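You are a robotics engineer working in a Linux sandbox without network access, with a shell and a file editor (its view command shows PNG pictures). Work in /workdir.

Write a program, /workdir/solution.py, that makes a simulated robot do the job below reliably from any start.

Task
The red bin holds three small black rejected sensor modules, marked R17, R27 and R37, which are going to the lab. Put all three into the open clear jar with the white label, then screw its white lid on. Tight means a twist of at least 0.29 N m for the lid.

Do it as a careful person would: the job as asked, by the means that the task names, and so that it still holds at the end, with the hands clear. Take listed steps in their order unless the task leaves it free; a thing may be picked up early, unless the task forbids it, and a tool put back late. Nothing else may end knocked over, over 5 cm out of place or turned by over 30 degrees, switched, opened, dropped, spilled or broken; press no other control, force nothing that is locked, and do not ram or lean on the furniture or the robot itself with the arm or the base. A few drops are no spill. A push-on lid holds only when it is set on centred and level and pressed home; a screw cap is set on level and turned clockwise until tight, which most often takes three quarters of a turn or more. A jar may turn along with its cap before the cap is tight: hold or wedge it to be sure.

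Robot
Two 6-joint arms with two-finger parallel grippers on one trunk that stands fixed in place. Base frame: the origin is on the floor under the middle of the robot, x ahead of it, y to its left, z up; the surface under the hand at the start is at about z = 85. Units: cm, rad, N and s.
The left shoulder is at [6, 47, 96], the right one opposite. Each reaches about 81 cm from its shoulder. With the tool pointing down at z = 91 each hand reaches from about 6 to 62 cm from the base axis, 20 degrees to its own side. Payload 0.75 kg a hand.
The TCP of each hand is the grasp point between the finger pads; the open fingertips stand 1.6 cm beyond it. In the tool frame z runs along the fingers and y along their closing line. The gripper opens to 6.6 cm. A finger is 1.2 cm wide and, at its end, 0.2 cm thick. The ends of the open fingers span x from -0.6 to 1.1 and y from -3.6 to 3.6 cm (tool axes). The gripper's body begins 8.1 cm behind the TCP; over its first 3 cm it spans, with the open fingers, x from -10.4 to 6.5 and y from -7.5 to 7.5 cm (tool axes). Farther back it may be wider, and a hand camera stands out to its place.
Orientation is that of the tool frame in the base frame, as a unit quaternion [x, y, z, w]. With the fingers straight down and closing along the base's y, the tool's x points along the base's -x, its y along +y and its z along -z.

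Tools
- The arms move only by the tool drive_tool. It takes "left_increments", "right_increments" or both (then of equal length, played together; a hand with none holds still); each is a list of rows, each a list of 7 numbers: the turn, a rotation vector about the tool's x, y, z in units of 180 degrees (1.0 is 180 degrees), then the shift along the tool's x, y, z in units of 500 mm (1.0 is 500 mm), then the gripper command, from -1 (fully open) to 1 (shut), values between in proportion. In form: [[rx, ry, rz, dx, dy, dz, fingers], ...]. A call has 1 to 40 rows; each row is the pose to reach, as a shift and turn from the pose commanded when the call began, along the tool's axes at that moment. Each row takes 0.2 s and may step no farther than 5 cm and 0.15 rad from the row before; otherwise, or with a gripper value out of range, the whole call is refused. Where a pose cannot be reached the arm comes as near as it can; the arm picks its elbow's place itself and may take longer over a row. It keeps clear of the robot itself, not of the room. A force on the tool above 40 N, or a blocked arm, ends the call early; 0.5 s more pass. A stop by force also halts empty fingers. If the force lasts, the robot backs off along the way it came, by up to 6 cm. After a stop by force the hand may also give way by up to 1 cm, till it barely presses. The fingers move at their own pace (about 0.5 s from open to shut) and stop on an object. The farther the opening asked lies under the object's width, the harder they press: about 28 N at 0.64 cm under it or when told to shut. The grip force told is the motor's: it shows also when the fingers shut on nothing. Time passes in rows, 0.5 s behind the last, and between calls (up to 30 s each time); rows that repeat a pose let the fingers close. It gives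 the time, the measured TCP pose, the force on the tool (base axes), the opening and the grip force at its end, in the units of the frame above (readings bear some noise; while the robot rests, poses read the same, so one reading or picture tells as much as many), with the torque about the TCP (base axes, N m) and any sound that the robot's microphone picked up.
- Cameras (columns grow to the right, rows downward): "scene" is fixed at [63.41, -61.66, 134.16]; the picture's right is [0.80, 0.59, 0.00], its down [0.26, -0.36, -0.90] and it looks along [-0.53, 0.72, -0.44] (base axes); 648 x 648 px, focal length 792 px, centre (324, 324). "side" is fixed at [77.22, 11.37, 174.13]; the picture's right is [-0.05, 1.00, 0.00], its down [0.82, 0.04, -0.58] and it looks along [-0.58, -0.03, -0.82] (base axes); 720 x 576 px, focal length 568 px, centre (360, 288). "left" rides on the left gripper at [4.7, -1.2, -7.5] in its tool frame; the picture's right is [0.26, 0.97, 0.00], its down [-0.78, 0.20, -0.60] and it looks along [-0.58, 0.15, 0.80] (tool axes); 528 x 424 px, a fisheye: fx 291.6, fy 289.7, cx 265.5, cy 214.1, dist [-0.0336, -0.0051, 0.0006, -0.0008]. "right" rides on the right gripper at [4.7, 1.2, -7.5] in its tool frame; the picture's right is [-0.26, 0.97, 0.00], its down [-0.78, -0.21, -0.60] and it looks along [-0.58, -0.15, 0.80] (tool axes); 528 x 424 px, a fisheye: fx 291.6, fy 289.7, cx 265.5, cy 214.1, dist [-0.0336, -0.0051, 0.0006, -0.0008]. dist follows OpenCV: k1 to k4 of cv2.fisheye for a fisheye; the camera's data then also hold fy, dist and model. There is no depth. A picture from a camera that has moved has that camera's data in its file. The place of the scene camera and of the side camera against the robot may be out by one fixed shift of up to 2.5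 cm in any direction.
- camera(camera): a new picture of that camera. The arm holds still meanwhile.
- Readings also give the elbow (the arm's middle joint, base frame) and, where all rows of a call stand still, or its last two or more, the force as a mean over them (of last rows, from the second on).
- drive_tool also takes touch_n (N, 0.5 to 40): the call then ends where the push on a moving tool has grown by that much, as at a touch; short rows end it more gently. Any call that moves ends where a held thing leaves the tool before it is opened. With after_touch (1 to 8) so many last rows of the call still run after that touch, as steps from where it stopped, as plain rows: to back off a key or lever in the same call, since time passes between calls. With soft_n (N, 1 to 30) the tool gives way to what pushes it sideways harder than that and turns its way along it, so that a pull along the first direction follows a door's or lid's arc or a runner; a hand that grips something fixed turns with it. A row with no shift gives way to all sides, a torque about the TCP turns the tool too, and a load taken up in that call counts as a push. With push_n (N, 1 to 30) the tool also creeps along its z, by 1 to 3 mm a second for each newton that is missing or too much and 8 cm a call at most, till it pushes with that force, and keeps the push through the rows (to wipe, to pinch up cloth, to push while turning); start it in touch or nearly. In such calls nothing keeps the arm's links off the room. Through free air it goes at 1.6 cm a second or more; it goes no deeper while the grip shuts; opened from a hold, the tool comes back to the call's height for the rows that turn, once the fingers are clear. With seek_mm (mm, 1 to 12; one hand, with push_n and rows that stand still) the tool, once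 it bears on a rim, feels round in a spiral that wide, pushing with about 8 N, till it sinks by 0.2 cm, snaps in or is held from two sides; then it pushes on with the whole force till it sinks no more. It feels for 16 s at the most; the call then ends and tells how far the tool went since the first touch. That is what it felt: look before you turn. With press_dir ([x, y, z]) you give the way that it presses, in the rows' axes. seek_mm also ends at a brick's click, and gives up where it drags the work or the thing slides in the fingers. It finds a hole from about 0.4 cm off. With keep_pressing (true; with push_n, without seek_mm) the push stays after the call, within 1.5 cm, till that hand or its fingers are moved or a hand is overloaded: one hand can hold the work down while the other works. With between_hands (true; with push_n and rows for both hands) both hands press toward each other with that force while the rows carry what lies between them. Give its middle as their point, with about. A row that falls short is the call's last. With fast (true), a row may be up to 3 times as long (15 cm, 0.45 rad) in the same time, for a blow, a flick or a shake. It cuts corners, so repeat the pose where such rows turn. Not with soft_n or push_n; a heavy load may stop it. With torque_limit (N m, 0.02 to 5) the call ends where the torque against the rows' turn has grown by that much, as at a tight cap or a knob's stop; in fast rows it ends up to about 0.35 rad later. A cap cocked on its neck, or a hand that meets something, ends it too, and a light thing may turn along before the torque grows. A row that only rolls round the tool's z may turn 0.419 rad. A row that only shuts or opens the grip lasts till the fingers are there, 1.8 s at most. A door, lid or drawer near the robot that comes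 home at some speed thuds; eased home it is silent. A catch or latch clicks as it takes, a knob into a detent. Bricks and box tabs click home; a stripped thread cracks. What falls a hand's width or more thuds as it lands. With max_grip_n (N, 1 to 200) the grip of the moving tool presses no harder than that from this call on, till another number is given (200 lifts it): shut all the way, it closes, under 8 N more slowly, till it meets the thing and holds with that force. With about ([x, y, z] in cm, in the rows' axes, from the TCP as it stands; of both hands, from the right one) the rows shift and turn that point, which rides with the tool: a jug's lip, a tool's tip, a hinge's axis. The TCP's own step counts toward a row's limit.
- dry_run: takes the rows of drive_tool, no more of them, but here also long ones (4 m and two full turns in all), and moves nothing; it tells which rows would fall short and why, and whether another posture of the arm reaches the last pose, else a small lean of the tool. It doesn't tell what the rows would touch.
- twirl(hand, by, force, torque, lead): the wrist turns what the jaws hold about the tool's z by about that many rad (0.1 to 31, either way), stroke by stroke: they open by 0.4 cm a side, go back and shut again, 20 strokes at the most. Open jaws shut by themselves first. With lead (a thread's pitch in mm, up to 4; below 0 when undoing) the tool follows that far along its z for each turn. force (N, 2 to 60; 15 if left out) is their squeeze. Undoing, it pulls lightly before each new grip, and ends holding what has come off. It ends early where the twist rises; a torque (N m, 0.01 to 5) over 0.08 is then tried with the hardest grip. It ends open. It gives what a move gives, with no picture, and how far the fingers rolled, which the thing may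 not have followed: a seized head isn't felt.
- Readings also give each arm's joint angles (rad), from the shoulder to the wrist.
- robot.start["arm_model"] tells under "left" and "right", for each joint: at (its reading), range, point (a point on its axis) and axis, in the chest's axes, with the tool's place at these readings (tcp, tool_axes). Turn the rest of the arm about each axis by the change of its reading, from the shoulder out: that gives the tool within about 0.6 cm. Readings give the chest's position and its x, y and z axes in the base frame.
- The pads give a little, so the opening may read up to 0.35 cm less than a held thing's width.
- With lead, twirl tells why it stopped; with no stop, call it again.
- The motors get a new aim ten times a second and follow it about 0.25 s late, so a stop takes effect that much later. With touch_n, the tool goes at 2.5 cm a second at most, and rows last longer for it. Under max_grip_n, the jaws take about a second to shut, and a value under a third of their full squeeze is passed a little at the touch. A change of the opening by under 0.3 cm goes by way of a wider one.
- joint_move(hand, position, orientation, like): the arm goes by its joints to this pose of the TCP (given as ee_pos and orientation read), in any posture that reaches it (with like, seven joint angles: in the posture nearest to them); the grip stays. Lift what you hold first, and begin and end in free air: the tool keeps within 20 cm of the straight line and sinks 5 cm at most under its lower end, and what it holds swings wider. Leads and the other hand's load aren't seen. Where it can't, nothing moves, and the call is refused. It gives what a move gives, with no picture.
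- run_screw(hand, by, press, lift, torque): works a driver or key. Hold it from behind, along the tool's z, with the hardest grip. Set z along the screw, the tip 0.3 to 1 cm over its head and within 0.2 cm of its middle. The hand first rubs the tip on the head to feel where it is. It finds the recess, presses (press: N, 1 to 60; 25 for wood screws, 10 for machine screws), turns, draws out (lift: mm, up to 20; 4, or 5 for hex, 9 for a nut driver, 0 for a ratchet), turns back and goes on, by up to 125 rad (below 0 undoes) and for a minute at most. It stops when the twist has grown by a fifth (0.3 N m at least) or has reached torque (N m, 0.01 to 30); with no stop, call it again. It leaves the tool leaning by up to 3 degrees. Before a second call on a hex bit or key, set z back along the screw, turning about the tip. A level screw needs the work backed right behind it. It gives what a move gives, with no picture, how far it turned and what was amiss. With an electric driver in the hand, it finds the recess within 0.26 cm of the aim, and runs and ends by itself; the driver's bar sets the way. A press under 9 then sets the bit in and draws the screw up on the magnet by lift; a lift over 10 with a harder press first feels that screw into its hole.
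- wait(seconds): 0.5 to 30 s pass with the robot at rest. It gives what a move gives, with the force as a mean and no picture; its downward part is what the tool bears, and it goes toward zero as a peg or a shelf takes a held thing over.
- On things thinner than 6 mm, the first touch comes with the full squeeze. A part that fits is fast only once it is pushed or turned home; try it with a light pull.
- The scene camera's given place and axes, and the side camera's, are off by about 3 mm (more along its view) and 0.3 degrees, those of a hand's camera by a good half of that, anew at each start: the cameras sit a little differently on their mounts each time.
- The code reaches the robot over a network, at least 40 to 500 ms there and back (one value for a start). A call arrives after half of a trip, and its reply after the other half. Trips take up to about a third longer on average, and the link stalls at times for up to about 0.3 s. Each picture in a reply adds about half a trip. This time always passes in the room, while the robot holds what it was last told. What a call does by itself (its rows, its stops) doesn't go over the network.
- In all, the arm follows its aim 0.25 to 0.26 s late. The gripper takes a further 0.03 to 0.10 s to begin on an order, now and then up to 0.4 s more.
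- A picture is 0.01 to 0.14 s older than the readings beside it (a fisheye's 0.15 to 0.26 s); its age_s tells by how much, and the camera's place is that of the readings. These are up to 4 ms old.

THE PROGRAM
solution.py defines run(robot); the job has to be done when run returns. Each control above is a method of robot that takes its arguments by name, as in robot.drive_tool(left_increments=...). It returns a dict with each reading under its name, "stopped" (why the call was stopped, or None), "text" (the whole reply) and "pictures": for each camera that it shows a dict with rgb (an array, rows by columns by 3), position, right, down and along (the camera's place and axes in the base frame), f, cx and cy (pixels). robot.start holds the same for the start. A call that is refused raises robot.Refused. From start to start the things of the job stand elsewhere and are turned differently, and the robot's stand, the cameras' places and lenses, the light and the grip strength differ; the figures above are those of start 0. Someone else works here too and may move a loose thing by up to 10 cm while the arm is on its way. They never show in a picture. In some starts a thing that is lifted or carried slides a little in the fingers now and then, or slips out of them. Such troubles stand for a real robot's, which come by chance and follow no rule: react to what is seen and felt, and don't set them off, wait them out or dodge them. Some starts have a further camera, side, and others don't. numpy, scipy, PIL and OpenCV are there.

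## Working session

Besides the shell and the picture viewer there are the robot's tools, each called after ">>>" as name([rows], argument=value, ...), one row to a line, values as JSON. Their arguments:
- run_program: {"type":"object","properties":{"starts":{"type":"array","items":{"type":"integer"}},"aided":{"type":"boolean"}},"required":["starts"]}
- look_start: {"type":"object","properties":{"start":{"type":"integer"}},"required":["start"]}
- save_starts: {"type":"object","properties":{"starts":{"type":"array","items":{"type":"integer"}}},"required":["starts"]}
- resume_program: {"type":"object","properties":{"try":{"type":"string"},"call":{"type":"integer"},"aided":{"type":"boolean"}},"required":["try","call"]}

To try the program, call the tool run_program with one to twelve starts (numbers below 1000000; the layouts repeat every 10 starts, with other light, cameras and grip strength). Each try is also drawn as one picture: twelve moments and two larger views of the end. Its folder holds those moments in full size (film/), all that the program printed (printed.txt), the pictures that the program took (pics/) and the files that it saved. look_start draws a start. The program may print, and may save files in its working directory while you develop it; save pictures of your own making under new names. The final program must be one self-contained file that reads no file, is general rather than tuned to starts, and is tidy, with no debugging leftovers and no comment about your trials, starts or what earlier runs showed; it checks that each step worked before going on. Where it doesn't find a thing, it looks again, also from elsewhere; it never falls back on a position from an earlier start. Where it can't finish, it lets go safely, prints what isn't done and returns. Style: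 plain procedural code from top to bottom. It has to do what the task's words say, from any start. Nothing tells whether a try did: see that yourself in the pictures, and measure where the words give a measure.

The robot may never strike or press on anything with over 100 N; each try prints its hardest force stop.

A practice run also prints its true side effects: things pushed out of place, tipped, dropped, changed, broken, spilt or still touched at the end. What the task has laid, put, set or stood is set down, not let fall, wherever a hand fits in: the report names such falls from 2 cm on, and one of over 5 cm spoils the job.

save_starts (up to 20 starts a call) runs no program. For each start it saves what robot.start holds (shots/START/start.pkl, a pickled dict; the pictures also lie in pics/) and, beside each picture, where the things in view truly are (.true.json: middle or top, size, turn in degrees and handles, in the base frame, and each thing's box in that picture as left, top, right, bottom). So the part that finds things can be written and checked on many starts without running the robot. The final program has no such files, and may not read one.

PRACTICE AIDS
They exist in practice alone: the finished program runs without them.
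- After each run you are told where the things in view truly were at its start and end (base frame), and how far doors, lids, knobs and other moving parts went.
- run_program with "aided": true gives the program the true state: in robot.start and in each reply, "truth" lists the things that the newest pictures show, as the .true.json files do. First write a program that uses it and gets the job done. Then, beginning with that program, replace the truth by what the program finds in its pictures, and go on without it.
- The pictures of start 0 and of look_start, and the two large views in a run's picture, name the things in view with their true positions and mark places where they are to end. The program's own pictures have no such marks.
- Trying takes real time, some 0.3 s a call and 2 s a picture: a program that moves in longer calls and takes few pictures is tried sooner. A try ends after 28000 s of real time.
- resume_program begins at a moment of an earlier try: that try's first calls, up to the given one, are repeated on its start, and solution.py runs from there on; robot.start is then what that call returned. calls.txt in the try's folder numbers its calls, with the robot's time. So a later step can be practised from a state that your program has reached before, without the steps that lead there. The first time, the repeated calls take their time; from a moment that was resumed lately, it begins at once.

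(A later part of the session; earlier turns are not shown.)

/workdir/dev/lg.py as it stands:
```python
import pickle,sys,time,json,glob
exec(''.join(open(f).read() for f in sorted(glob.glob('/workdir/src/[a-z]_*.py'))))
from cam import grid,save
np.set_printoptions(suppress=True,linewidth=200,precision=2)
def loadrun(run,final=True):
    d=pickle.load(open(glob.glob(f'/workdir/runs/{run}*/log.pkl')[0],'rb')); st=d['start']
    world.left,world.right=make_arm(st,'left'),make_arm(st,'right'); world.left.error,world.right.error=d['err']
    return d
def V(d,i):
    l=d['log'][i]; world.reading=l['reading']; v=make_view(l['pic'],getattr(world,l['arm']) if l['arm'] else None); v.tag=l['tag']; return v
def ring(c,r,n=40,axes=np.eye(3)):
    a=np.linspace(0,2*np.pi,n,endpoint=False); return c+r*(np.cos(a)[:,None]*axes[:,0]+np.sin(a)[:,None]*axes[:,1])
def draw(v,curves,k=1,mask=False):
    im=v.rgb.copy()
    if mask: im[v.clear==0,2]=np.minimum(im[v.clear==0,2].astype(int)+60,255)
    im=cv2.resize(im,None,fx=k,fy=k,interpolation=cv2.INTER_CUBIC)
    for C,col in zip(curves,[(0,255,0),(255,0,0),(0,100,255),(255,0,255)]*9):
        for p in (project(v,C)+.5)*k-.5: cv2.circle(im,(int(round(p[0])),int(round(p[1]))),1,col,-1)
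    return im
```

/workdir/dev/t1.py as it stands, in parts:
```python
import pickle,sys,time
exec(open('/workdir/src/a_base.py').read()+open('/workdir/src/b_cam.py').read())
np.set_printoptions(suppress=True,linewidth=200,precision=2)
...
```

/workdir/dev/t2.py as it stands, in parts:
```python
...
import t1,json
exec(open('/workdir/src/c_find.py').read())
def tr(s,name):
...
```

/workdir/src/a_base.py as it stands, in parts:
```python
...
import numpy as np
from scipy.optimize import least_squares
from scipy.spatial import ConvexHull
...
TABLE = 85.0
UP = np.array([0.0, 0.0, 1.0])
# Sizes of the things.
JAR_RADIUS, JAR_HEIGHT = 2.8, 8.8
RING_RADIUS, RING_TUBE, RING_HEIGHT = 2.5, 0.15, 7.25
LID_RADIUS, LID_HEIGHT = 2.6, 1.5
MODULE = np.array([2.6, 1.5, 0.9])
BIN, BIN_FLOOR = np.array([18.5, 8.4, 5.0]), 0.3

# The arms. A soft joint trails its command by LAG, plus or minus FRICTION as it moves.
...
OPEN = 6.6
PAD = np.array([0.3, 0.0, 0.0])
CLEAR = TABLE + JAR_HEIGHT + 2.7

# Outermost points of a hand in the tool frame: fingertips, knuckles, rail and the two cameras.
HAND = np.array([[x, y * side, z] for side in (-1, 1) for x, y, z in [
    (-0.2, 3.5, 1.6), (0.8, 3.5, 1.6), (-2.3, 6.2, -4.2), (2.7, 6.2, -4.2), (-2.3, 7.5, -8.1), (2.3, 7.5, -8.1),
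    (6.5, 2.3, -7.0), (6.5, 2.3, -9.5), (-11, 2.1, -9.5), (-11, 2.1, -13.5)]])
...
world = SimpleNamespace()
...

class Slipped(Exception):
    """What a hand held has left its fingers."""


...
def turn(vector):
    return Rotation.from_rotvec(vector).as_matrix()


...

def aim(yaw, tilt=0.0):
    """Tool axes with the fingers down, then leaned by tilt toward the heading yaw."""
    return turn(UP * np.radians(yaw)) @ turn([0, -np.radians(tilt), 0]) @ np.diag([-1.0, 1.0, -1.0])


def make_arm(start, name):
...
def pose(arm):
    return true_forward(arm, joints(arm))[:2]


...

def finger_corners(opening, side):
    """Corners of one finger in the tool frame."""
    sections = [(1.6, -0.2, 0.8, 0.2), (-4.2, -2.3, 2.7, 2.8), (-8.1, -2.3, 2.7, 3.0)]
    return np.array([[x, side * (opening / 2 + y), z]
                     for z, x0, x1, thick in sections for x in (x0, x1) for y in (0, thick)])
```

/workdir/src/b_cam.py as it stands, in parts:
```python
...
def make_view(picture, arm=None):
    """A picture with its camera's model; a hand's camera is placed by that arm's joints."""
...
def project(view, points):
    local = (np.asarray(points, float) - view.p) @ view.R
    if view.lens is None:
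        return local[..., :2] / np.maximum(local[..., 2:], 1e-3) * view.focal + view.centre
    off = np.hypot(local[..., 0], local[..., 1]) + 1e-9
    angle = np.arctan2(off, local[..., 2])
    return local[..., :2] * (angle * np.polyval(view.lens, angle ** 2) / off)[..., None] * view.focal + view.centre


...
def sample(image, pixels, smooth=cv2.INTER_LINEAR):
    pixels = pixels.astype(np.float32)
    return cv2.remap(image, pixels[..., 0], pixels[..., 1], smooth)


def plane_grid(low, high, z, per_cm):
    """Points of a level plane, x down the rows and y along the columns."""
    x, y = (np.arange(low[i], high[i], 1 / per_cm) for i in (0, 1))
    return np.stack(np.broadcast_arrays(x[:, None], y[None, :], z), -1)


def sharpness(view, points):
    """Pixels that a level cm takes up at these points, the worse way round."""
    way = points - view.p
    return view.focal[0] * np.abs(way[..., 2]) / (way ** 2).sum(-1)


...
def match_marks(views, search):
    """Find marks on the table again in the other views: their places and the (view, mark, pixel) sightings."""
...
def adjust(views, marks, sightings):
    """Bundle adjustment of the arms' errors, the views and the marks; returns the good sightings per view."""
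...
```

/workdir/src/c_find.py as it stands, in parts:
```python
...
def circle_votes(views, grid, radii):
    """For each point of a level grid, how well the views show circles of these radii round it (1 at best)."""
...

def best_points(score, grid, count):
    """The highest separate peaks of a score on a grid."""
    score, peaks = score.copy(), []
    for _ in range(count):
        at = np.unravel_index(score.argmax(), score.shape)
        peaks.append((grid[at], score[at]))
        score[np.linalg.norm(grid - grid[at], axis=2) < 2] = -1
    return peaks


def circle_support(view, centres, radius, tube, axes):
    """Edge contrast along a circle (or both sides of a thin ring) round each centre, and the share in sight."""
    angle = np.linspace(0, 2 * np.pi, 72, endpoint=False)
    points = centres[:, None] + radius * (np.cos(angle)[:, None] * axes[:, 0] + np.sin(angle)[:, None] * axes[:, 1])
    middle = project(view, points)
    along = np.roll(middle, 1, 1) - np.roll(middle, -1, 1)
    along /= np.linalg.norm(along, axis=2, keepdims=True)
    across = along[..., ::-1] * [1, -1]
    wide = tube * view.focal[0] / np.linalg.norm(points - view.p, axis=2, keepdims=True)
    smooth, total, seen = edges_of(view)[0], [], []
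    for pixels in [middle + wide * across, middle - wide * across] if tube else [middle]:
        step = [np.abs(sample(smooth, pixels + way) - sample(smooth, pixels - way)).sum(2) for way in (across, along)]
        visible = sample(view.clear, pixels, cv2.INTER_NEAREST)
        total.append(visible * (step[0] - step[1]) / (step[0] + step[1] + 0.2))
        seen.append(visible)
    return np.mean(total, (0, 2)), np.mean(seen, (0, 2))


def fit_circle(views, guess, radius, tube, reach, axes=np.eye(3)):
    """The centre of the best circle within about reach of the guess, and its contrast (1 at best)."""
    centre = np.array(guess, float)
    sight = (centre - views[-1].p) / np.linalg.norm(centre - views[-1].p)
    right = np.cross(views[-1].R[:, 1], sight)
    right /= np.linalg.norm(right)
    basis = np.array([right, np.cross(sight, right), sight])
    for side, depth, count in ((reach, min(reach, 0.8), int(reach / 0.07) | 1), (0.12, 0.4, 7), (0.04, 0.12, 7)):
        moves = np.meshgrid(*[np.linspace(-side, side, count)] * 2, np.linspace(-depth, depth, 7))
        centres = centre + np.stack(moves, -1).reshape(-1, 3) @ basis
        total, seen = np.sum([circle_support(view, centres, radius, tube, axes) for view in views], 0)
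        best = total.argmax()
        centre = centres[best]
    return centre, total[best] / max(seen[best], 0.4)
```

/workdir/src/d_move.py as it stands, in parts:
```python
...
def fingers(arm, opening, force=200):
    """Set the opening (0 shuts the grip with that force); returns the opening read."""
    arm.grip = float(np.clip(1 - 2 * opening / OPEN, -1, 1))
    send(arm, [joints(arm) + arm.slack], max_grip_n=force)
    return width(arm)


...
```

View /workdir/dev/m1.png

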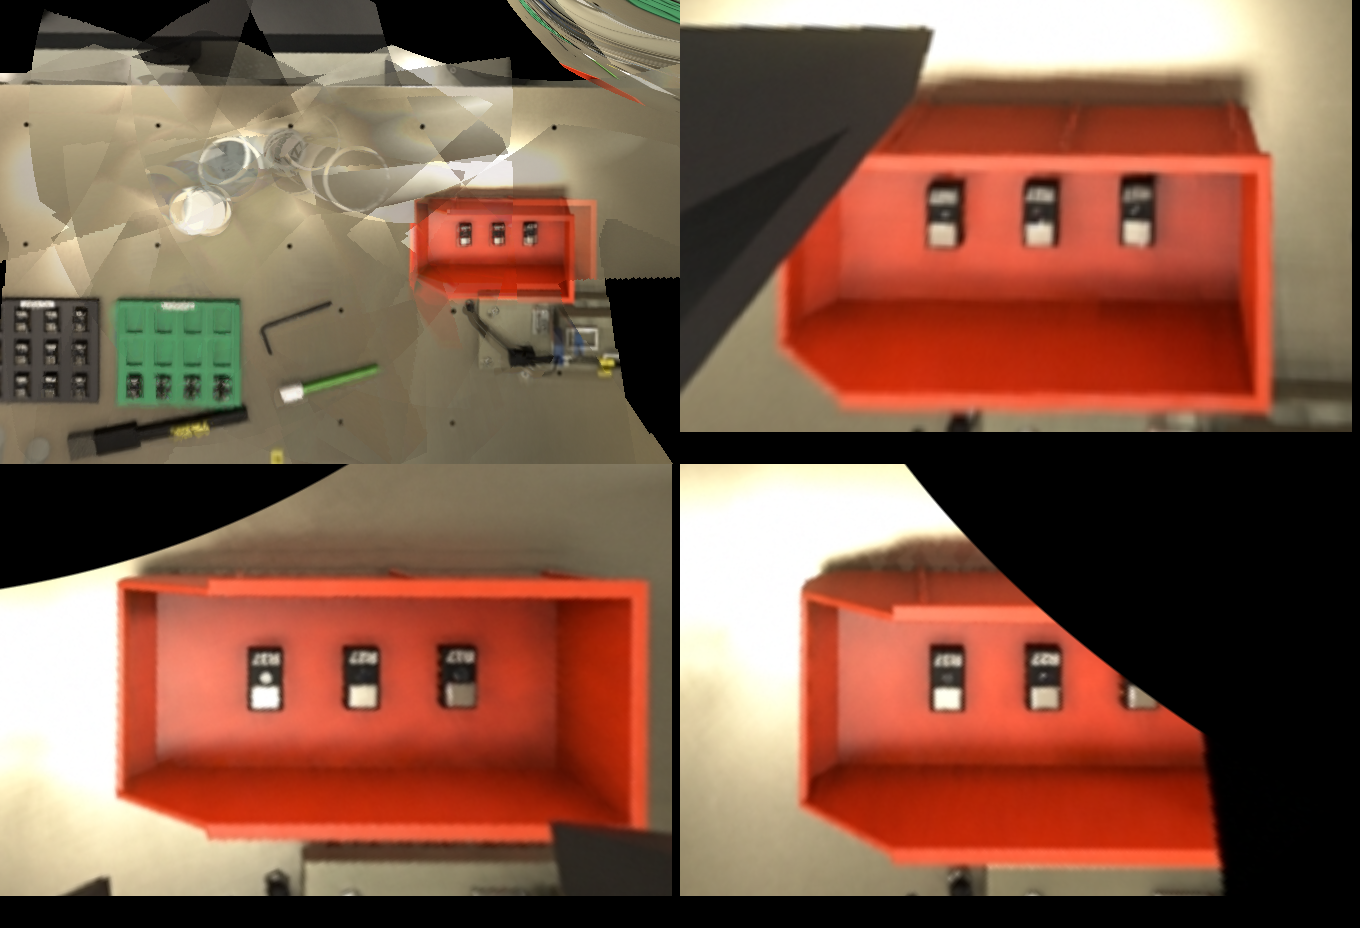

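```bash
cd /workdir/src; python - <<'EOF'
s=open('b_cam.py').read()
s=s.replace("angle = np.arctan2(off, local[..., 2])","angle = np.minimum(np.arctan2(off, local[..., 2]), 1.5)")
open('b_cam.py','w').write(s)
s=open('a_base.py').read()
s=s.replace('''JAR_RADIUS, JAR_HEIGHT = 2.8, 8.8
RING_RADIUS, RING_TUBE, RING_HEIGHT = 2.5, 0.15, 7.25
LID_RADIUS, LID_HEIGHT = 2.6, 1.5
MODULE = np.array([2.6, 1.5, 0.9])
BIN, BIN_FLOOR = np.array([18.5, 8.4, 5.0]), 0.3
''','''JAR_RADIUS, JAR_HEIGHT, MOUTH_RADIUS = 2.8, 8.8, 2.1
LID_RADIUS, LID_HEIGHT = 2.6, 1.5
MODULES, MODULE_HEIGHT = 3, 0.9
BIN_CORNERS = np.array([[x, y * side, z] for side in (-1, 1) for x, y, z in [
    (9.25, 4.2, 5.0), (-5.0, 4.2, 5.0), (-9.25, 3.9, 2.4), (-8.2, 3.9, 0.0), (9.2, 3.9, 0.0)]])
BIN_OUTSIDE, BIN_INSIDE, BIN_FLOOR = np.array([9.25, 4.2]), np.array([8.5, 3.7]), 0.3

# Circles to find things by: the white ring round the jar's neck, and the lid's top on the table and on the jar.
RING = SimpleNamespace(radius=2.5, tube=0.15, height=7.25)
LYING_LID = SimpleNamespace(radius=LID_RADIUS, tube=0.0, height=LID_HEIGHT)
SCREWED_LID = SimpleNamespace(radius=LID_RADIUS, tube=0.0, height=JAR_HEIGHT + 0.4)

# The part of the table that is searched.
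AREA = (18, -46), (68, 38)

# Twists in N m: what counts as tight, and what is aimed for.
TIGHT, SNUG = 0.29, 0.45
''')
s=s.replace("PAD = np.array([0.3, 0.0, 0.0])\n","PAD = np.array([0.3, 0.0, 1.15])\n")
s=s.replace("CLEAR = TABLE + JAR_HEIGHT + 2.7\n","CLEAR = TABLE + JAR_HEIGHT + 2.7\n\n# Distances from shoulder to wrist: up to which an arm works with ease, and the most that is asked of it.\nEASY, FAR = 55.5, 57.5\n")
s=s.replace('''class Slipped(Exception):
    """What a hand held has left its fingers."""
''','''class Slipped(Exception):
    """What a hand held has left its fingers."""
''')
s=s.replace('''def finger_corners(opening, side):''','''def stretch(arm, p, R):
    """How far the wrist is from the shoulder with the tool at this pose."""
    return np.linalg.norm(p - R[:, 2] * np.linalg.norm(arm.tcp - arm.points[4]) - arm.points[1])


def heading(arm, p):
    """The bearing of a place from the arm's shoulder, in degrees."""
    return np.degrees(np.arctan2(p[1] - arm.points[0, 1], p[0] - arm.points[0, 0]))


def level(bearing):
    return np.array([np.cos(np.radians(bearing)), np.sin(np.radians(bearing)), 0.0])


def apart(a, b):
    """The level distance between places."""
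    return np.linalg.norm((a - b)[..., :2], axis=-1)


def finger_corners(opening, side):''')
s=s.replace('''def aim(yaw, tilt=0.0):
    """Tool axes with the fingers down, then leaned by tilt toward the heading yaw."""
    return turn(UP * np.radians(yaw)) @ turn([0, -np.radians(tilt), 0]) @ np.diag([-1.0, 1.0, -1.0])
''','''def aim(yaw, tilt=0.0, sideways=0.0):
    """Tool axes with the fingers down, then leaned by tilt toward the bearing yaw and sideways to its left."""
    return turn(UP * np.radians(yaw)) @ turn(np.radians([sideways, -tilt, 0])) @ np.diag([-1.0, 1.0, -1.0])
''')
open('a_base.py','w').write(s)

s=open('c_find.py').read()
s+='''
def find_circle(views, circle, avoid=None):
    """The place on the table under the best such circle in the views, or None."""
    grid = plane_grid(*AREA, TABLE + circle.height, 8)
    votes = circle_votes(views, grid, {circle.radius - circle.tube, circle.radius + circle.tube})
    if avoid is not None:
        votes[apart(grid, avoid) < JAR_RADIUS] = 0
    if votes.max() < 0.35:
        return None
    centre, _ = fit_circle(views, grid[np.unravel_index(votes.argmax(), votes.shape)], circle, 0.3)
    return np.r_[centre[:2], TABLE]


def refind_circle(view, circle, place):
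    """The place under a circle that is expected over this place, from one near view, or None."""
    expected = place + UP * circle.height
    centre, contrast = fit_circle([view], expected, circle, 1.3)
    if contrast < 0.25:
        return None
    # One view tells the direction well and the distance badly, so take that from the known height.
    sight, trust = centre - view.p, np.array([1, 1, 9])
    centre += sight * ((expected - centre) * trust @ sight) / (sight * trust @ sight)
    return np.r_[centre[:2], TABLE]


# ---------------------------------------------------------------- finding the bin and the modules

def disc(size):
    return cv2.getStructuringElement(cv2.MORPH_ELLIPSE, (int(size) | 1,) * 2)


def flattened(view, grid):
    """The view laid on a level grid: colours, what is in sight, what is red and what is dark."""
    pixels = project(view, grid)
    per_cm = 1 / (grid[1, 0, 0] - grid[0, 0, 0])
    rgb = sample(view.rgb, pixels)
    visible = (sample(view.clear, pixels, cv2.INTER_NEAREST) > 0) & (sharpness(view, grid) > 3)
    bright = np.where(visible, rgb[..., 0], np.median(view.rgb[view.clear > 0, 0])).astype(np.uint8)
    return SimpleNamespace(
        visible=visible, red=visible & (rgb[..., 0] > 1.45 * rgb[..., 1:].max(2) + 8),
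        dark=visible & (bright < 0.5 * cv2.medianBlur(bright, int(5 * per_cm) | 1)))


def outlines(mask):
    return cv2.findContours(mask.astype(np.uint8), cv2.RETR_EXTERNAL, cv2.CHAIN_APPROX_NONE)[0]


def box_of(outline, grid):
    """Centre, bearing of the long side, length and breadth of the box round an outline on a grid."""
    corners = cv2.boxPoints(cv2.minAreaRect(outline))[:, ::-1] * (grid[1, 0, 0] - grid[0, 0, 0])
    short, long = sorted((corners[1] - corners[0], corners[2] - corners[1]), key=np.linalg.norm)
    return (grid[0, 0] + np.r_[corners.mean(0), 0], np.degrees(np.arctan2(long[1], long[0])),
            np.linalg.norm(long), np.linalg.norm(short))


def find_bin(views):
    """The red bin's place and axes (x toward its high end) by its outline in the views, or None."""
    per_cm = 8
    grid = plane_grid(*AREA, TABLE, per_cm)
    flats = [flattened(view, grid) for view in views]
    red, seen = sum(flat.red * 1 for flat in flats), sum(flat.visible * 1 for flat in flats)
    outline = max(outlines(red > 0.6 * seen), key=cv2.contourArea, default=None)
    if outline is None or cv2.contourArea(outline) < 70 * per_cm ** 2:
        return None
    sums = [(view, np.where(flat.red, 1, -1.0 * flat.visible)) for view, flat in zip(views, flats) if flat.red.any()]

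    def mismatch(guess):
        corners = np.r_[guess[:2], TABLE] + BIN_CORNERS @ turn(UP * guess[2] / 6).T
        total = 0
        for view, agree in sums:
            shadow = view.p + (corners - view.p) * (TABLE - view.p[2]) / (corners[:, 2:] - view.p[2])
            hull = cv2.convexHull(((shadow - grid[0, 0])[:, 1::-1] * per_cm * 16).astype(np.int32))
            inside = cv2.fillConvexPoly(np.zeros(agree.shape, np.uint8), hull, 1, shift=4)
            total -= cv2.mean(agree, inside)[0] * cv2.countNonZero(inside)
        return total

    centre, bearing, _, _ = box_of(outline, grid)
    starts = [np.r_[centre[:2], 6 * np.radians(bearing + flip)] for flip in (0, 180)]
    best = min((minimize(mismatch, start, method="Nelder-Mead", options=dict(
        initial_simplex=start + np.r_[np.zeros((1, 3)), np.eye(3)], xatol=0.02, fatol=5)) for start in starts),
        key=lambda fit: fit.fun).x
    return SimpleNamespace(place=np.r_[best[:2], TABLE], axes=turn(UP * best[2] / 6))


def in_bin(points, half_size):
    return (np.abs((points - world.bin.place) @ world.bin.axes[:, :2]) < half_size).all(-1)


def dark_things(views):
    """Places on the table where something dark lies from the start: trays, tools and holes."""
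    grid = plane_grid(*AREA, TABLE + 0.5, 4)
    flats = [flattened(view, grid) for view in views]
    dark = sum(flat.dark * 1 for flat in flats) > 0.3 * sum(flat.visible * 1 for flat in flats)
    return grid[cv2.morphologyEx(dark.astype(np.uint8), cv2.MORPH_OPEN, np.ones((3, 3), np.uint8)) > 0]


def find_modules(view, around, radius):
    """The rejected modules near a place: blobs on the bin's floor, or new dark ones on the table."""
    per_cm = 14
    grid = plane_grid(around[:2] - radius, around[:2] + radius, TABLE + 0.65, per_cm)
    flat = flattened(view, grid)
    foreign = flat.dark | (in_bin(grid, BIN_INSIDE) & flat.visible & ~flat.red)
    foreign = cv2.morphologyEx(foreign.astype(np.uint8), cv2.MORPH_CLOSE, disc(0.3 * per_cm))
    whole = cv2.erode(flat.visible.astype(np.uint8), disc(5), borderValue=0)
    found = []
    for outline in outlines(foreign):
        place, bearing, length, breadth = box_of(outline, grid)
        if not (1.3 < length < 4 and 0.8 < breadth < 2.9 and whole[outline[:, 0, 1], outline[:, 0, 0]].all()):
            continue
        inside = in_bin(place, BIN_INSIDE)
        solid = cv2.contourArea(outline) / per_cm ** 2 > max(1.1, 0.45 * length * breadth)
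        if solid and (inside or (apart(world.dark, place).min(initial=9) > 1.2 and apart(world.jar, place) > 3)):
            found.append(SimpleNamespace(place=np.r_[place[:2], TABLE + BIN_FLOOR * inside], bearing=bearing))
    return sorted(found, key=lambda module: apart(module.place, around))

'''
s=s.replace('''def best_points(score, grid, count):
    """The highest separate peaks of a score on a grid."""
    score, peaks = score.copy(), []
    for _ in range(count):
        at = np.unravel_index(score.argmax(), score.shape)
        peaks.append((grid[at], score[at]))
        score[np.linalg.norm(grid - grid[at], axis=2) < 2] = -1
    return peaks


''','')
s=s.replace("def circle_support(view, centres, radius, tube, axes):","def circle_support(view, centres, circle, axes):")
s=s.replace("    points = centres[:, None] + radius * (np.cos(angle)[:, None] * axes[:, 0] + np.sin(angle)[:, None] * axes[:, 1])","    points = centres[:, None] + circle.radius * np.c_[np.cos(angle), np.sin(angle)] @ axes[:, :2].T")
s=s.replace("wide = tube *","wide = circle.tube *").replace("if tube else","if circle.tube else")
s=s.replace("def fit_circle(views, guess, radius, tube, reach, axes=np.eye(3)):","def fit_circle(views, guess, circle, reach, axes=np.eye(3)):")
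s=s.replace("circle_support(view, centres, radius, tube, axes) for","circle_support(view, centres, circle, axes) for")
open('c_find.py','w').write(s)
s=open('a_base.py').read().replace("import least_squares","import minimize"); open('a_base.py','w').write(s)
EOF
cat > ../dev/t3.py <<'EOF'
from lg import *
def tr(s,name):
    out={}
    for cn in('side','scene','right','left'):
        for t in json.load(open(f'/workdir/shots/{s}/pics/000_{cn}.true.json'))['things']:
            if t['name']==name: out[tuple(t['centre'])]=t
    return [np.array(k) for k in out]
def load(s,run,idx=None):
    st=pickle.load(open(f'/workdir/shots/{s}/start.pkl','rb')); world.reading=st
    world.left,world.right=make_arm(st,'left'),make_arm(st,'right')
    views=[make_view(st['pictures']['scene'])]
    L=[l for l in pickle.load(open(run+'/log.pkl','rb')) if l['cam'] in('left','right')]
    for i,l in enumerate(L):
        if idx is None or i in idx:
            world.reading=l['last']; views.append(make_view(l['reply']['pictures'][l['cam']],getattr(world,l['cam'])))
    return views
for s in (1,3,5,6,8,9):
    VV=load(s,f'/workdir/runs/003_start{s}',(0,1,3,5,6,9,10,11,14,15))
    for search in (4,1.5): adjust(VV,*match_marks(VV,search))
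    world.jar=find_circle(VV,RING); off=(world.jar-tr(s,'nozzle tip jar')[0])*[1,1,0]
    t=time.time(); world.bin=find_bin(VV); print(s,'bin',world.bin.place-off-tr(s,'red reject bin')[0],world.bin.axes[:,0],round(time.time()-t,1))
    t=time.time(); world.dark=dark_things(VV); M=np.array(tr(s,'rejected sensor module'))
    for v in VV:
        F=find_modules(v,np.array([43,0,85.]),30)
        if F: print('    ',[(np.round(min((m.place-off-M)[:,:2],key=np.linalg.norm),2).tolist(),round(m.bearing)) for m in F])
    print(round(time.time()-t,1))
EOF
cd ../dev; python t3.py
```

```text
1 bin [ 0.2  -0.17 -2.5 ] [0.03 1.   0.  ] 1.5
     [([0.09, 0.09], 0), ([0.11, 0.02], 0), ([0.21, 0.13], 90)]
     [([0.09, -0.05], 0)]
     [([0.51, -0.09], 0), ([0.61, -0.05], 0), ([0.67, -0.04], 177), ([-6.48, -25.98], 19)]
     [([0.26, -0.05], 0), ([0.4, -0.05], 0), ([0.51, -0.02], 4)]
     [([0.19, -0.09], 180), ([0.29, -0.12], 0), ([0.43, -0.09], 0)]
     [([-4.38, 3.72], 80)]
     [([-0.14, -0.19], 16), ([0.21, -0.09], 0)]
     [([0.94, -0.12], 90), ([1.01, -0.09], 90)]
2.6
3 bin [ 0.3 -0.2 -2.5] [0. 1. 0.] 1.4
     [([-9.76, -12.13], 11), ([0.13, 0.14], 0)]
     [([0.11, 0.03], 0), ([0.21, 0.07], 0), ([0.35, 0.1], 0), ([-4.85, -28.85], 29)]
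     [([-0.03, 0.07], 0), ([0.07, 0.14], 0), ([0.2, 0.14], 0)]
     [([0.0, -0.0], 0), ([0.07, -0.0], 0), ([0.17, 0.03], 0)]
     [([0.1, 0.03], 0), ([0.17, 0.03], 0)]
     [([0.04, -0.04], 0), ([0.1, 0.03], 0), ([0.11, 0.09], 2)]
     [([0.54, 0.03], 0)]
2.5
5 bin [ 0.23 -0.05 -2.5 ] [0.02 1.   0.  ] 1.4
     [([0.04, 0.36], 90), ([1.7, -10.62], 96), ([3.84, -11.6], 176), ([0.07, 0.07], 90)]
     [([0.01, -0.07], 0), ([-4.62, -4.43], 107), ([0.0, -0.11], 0), ([-0.0, -0.07], 0), ([-4.18, -24.16], 15)]
     [([-0.07, -0.02], 2), ([-0.03, -0.04], 0), ([0.01, 0.03], 2)]
     [([0.01, -0.11], 0), ([0.04, -0.11], 0), ([-0.0, 0.04], 180)]
     [([0.05, -0.11], 0), ([0.11, -0.03], 177), ([0.13, -0.04], 178), ([23.62, 15.25], 44)]
     [([0.08, -0.18], 0), ([0.07, -0.11], 0), ([0.07, -0.11], 0)]
     [([0.08, -0.11], 0)]
2.7
6 bin [ 0.31 -0.02 -2.5 ] [0. 1. 0.] 1.6
     [([3.16, -5.39], 3), ([-3.11, -5.28], 0), ([0.11, 1.19], 0)]
     [([-0.11, 0.05], 0), ([-0.09, 0.08], 2), ([-0.07, 0.09], 3)]
     [([0.0, -0.03], 0), ([0.03, 0.05], 0), ([0.02, 0.08], 0)]
     [([-0.03, 0.01], 0), ([-0.01, 0.05], 0), ([-0.05, 0.05], 0)]
     [([-0.07, 0.05], 0), ([-0.04, 0.05], 0), ([-0.05, 0.08], 0)]
2.5
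8 bin [-0.44  0.11 -2.5 ] [-0.06  1.    0.  ] 1.7
     [([-1.8, 5.85], 0)]
     [([-0.51, 0.16], 2), ([-0.43, 0.14], 0), ([-0.42, 0.14], 175)]
     [([-0.57, 0.18], 0), ([-0.51, 0.18], 0), ([-0.48, 0.14], 0)]
     [([-0.43, 0.14], 0), ([-0.51, 0.14], 0), ([-0.55, 0.14], 0)]
     [([-0.51, 0.14], 0), ([-0.55, 0.1], 0)]
     [([-0.46, 0.14], 0), ([-0.54, 0.16], 2), ([-0.66, 0.18], 0)]
     [([-0.21, 0.14], 0)]
3.9
9 bin [ 0.27 -0.01 -2.5 ] [-0.  1.  0.] 1.6
     [([0.02, 0.18], 90), ([0.05, 0.14], 90), ([0.08, 0.11], 90)]
     [([-0.05, -0.04], 0), ([-0.06, 0.0], 0), ([-0.03, 0.07], 0)]
     [([-0.02, -0.04], 0), ([-0.02, 0.04], 0)]
     [([0.02, -0.04], 0), ([0.01, -0.04], 180), ([0.08, 0.04], 0)]
     [([0.02, -0.11], 0), ([0.05, -0.04], 0), ([0.04, 0.0], 0)]
     [([-0.02, -0.04], 180), ([0.05, -0.04], 0), ([0.01, 0.0], 0)]
2.7
```

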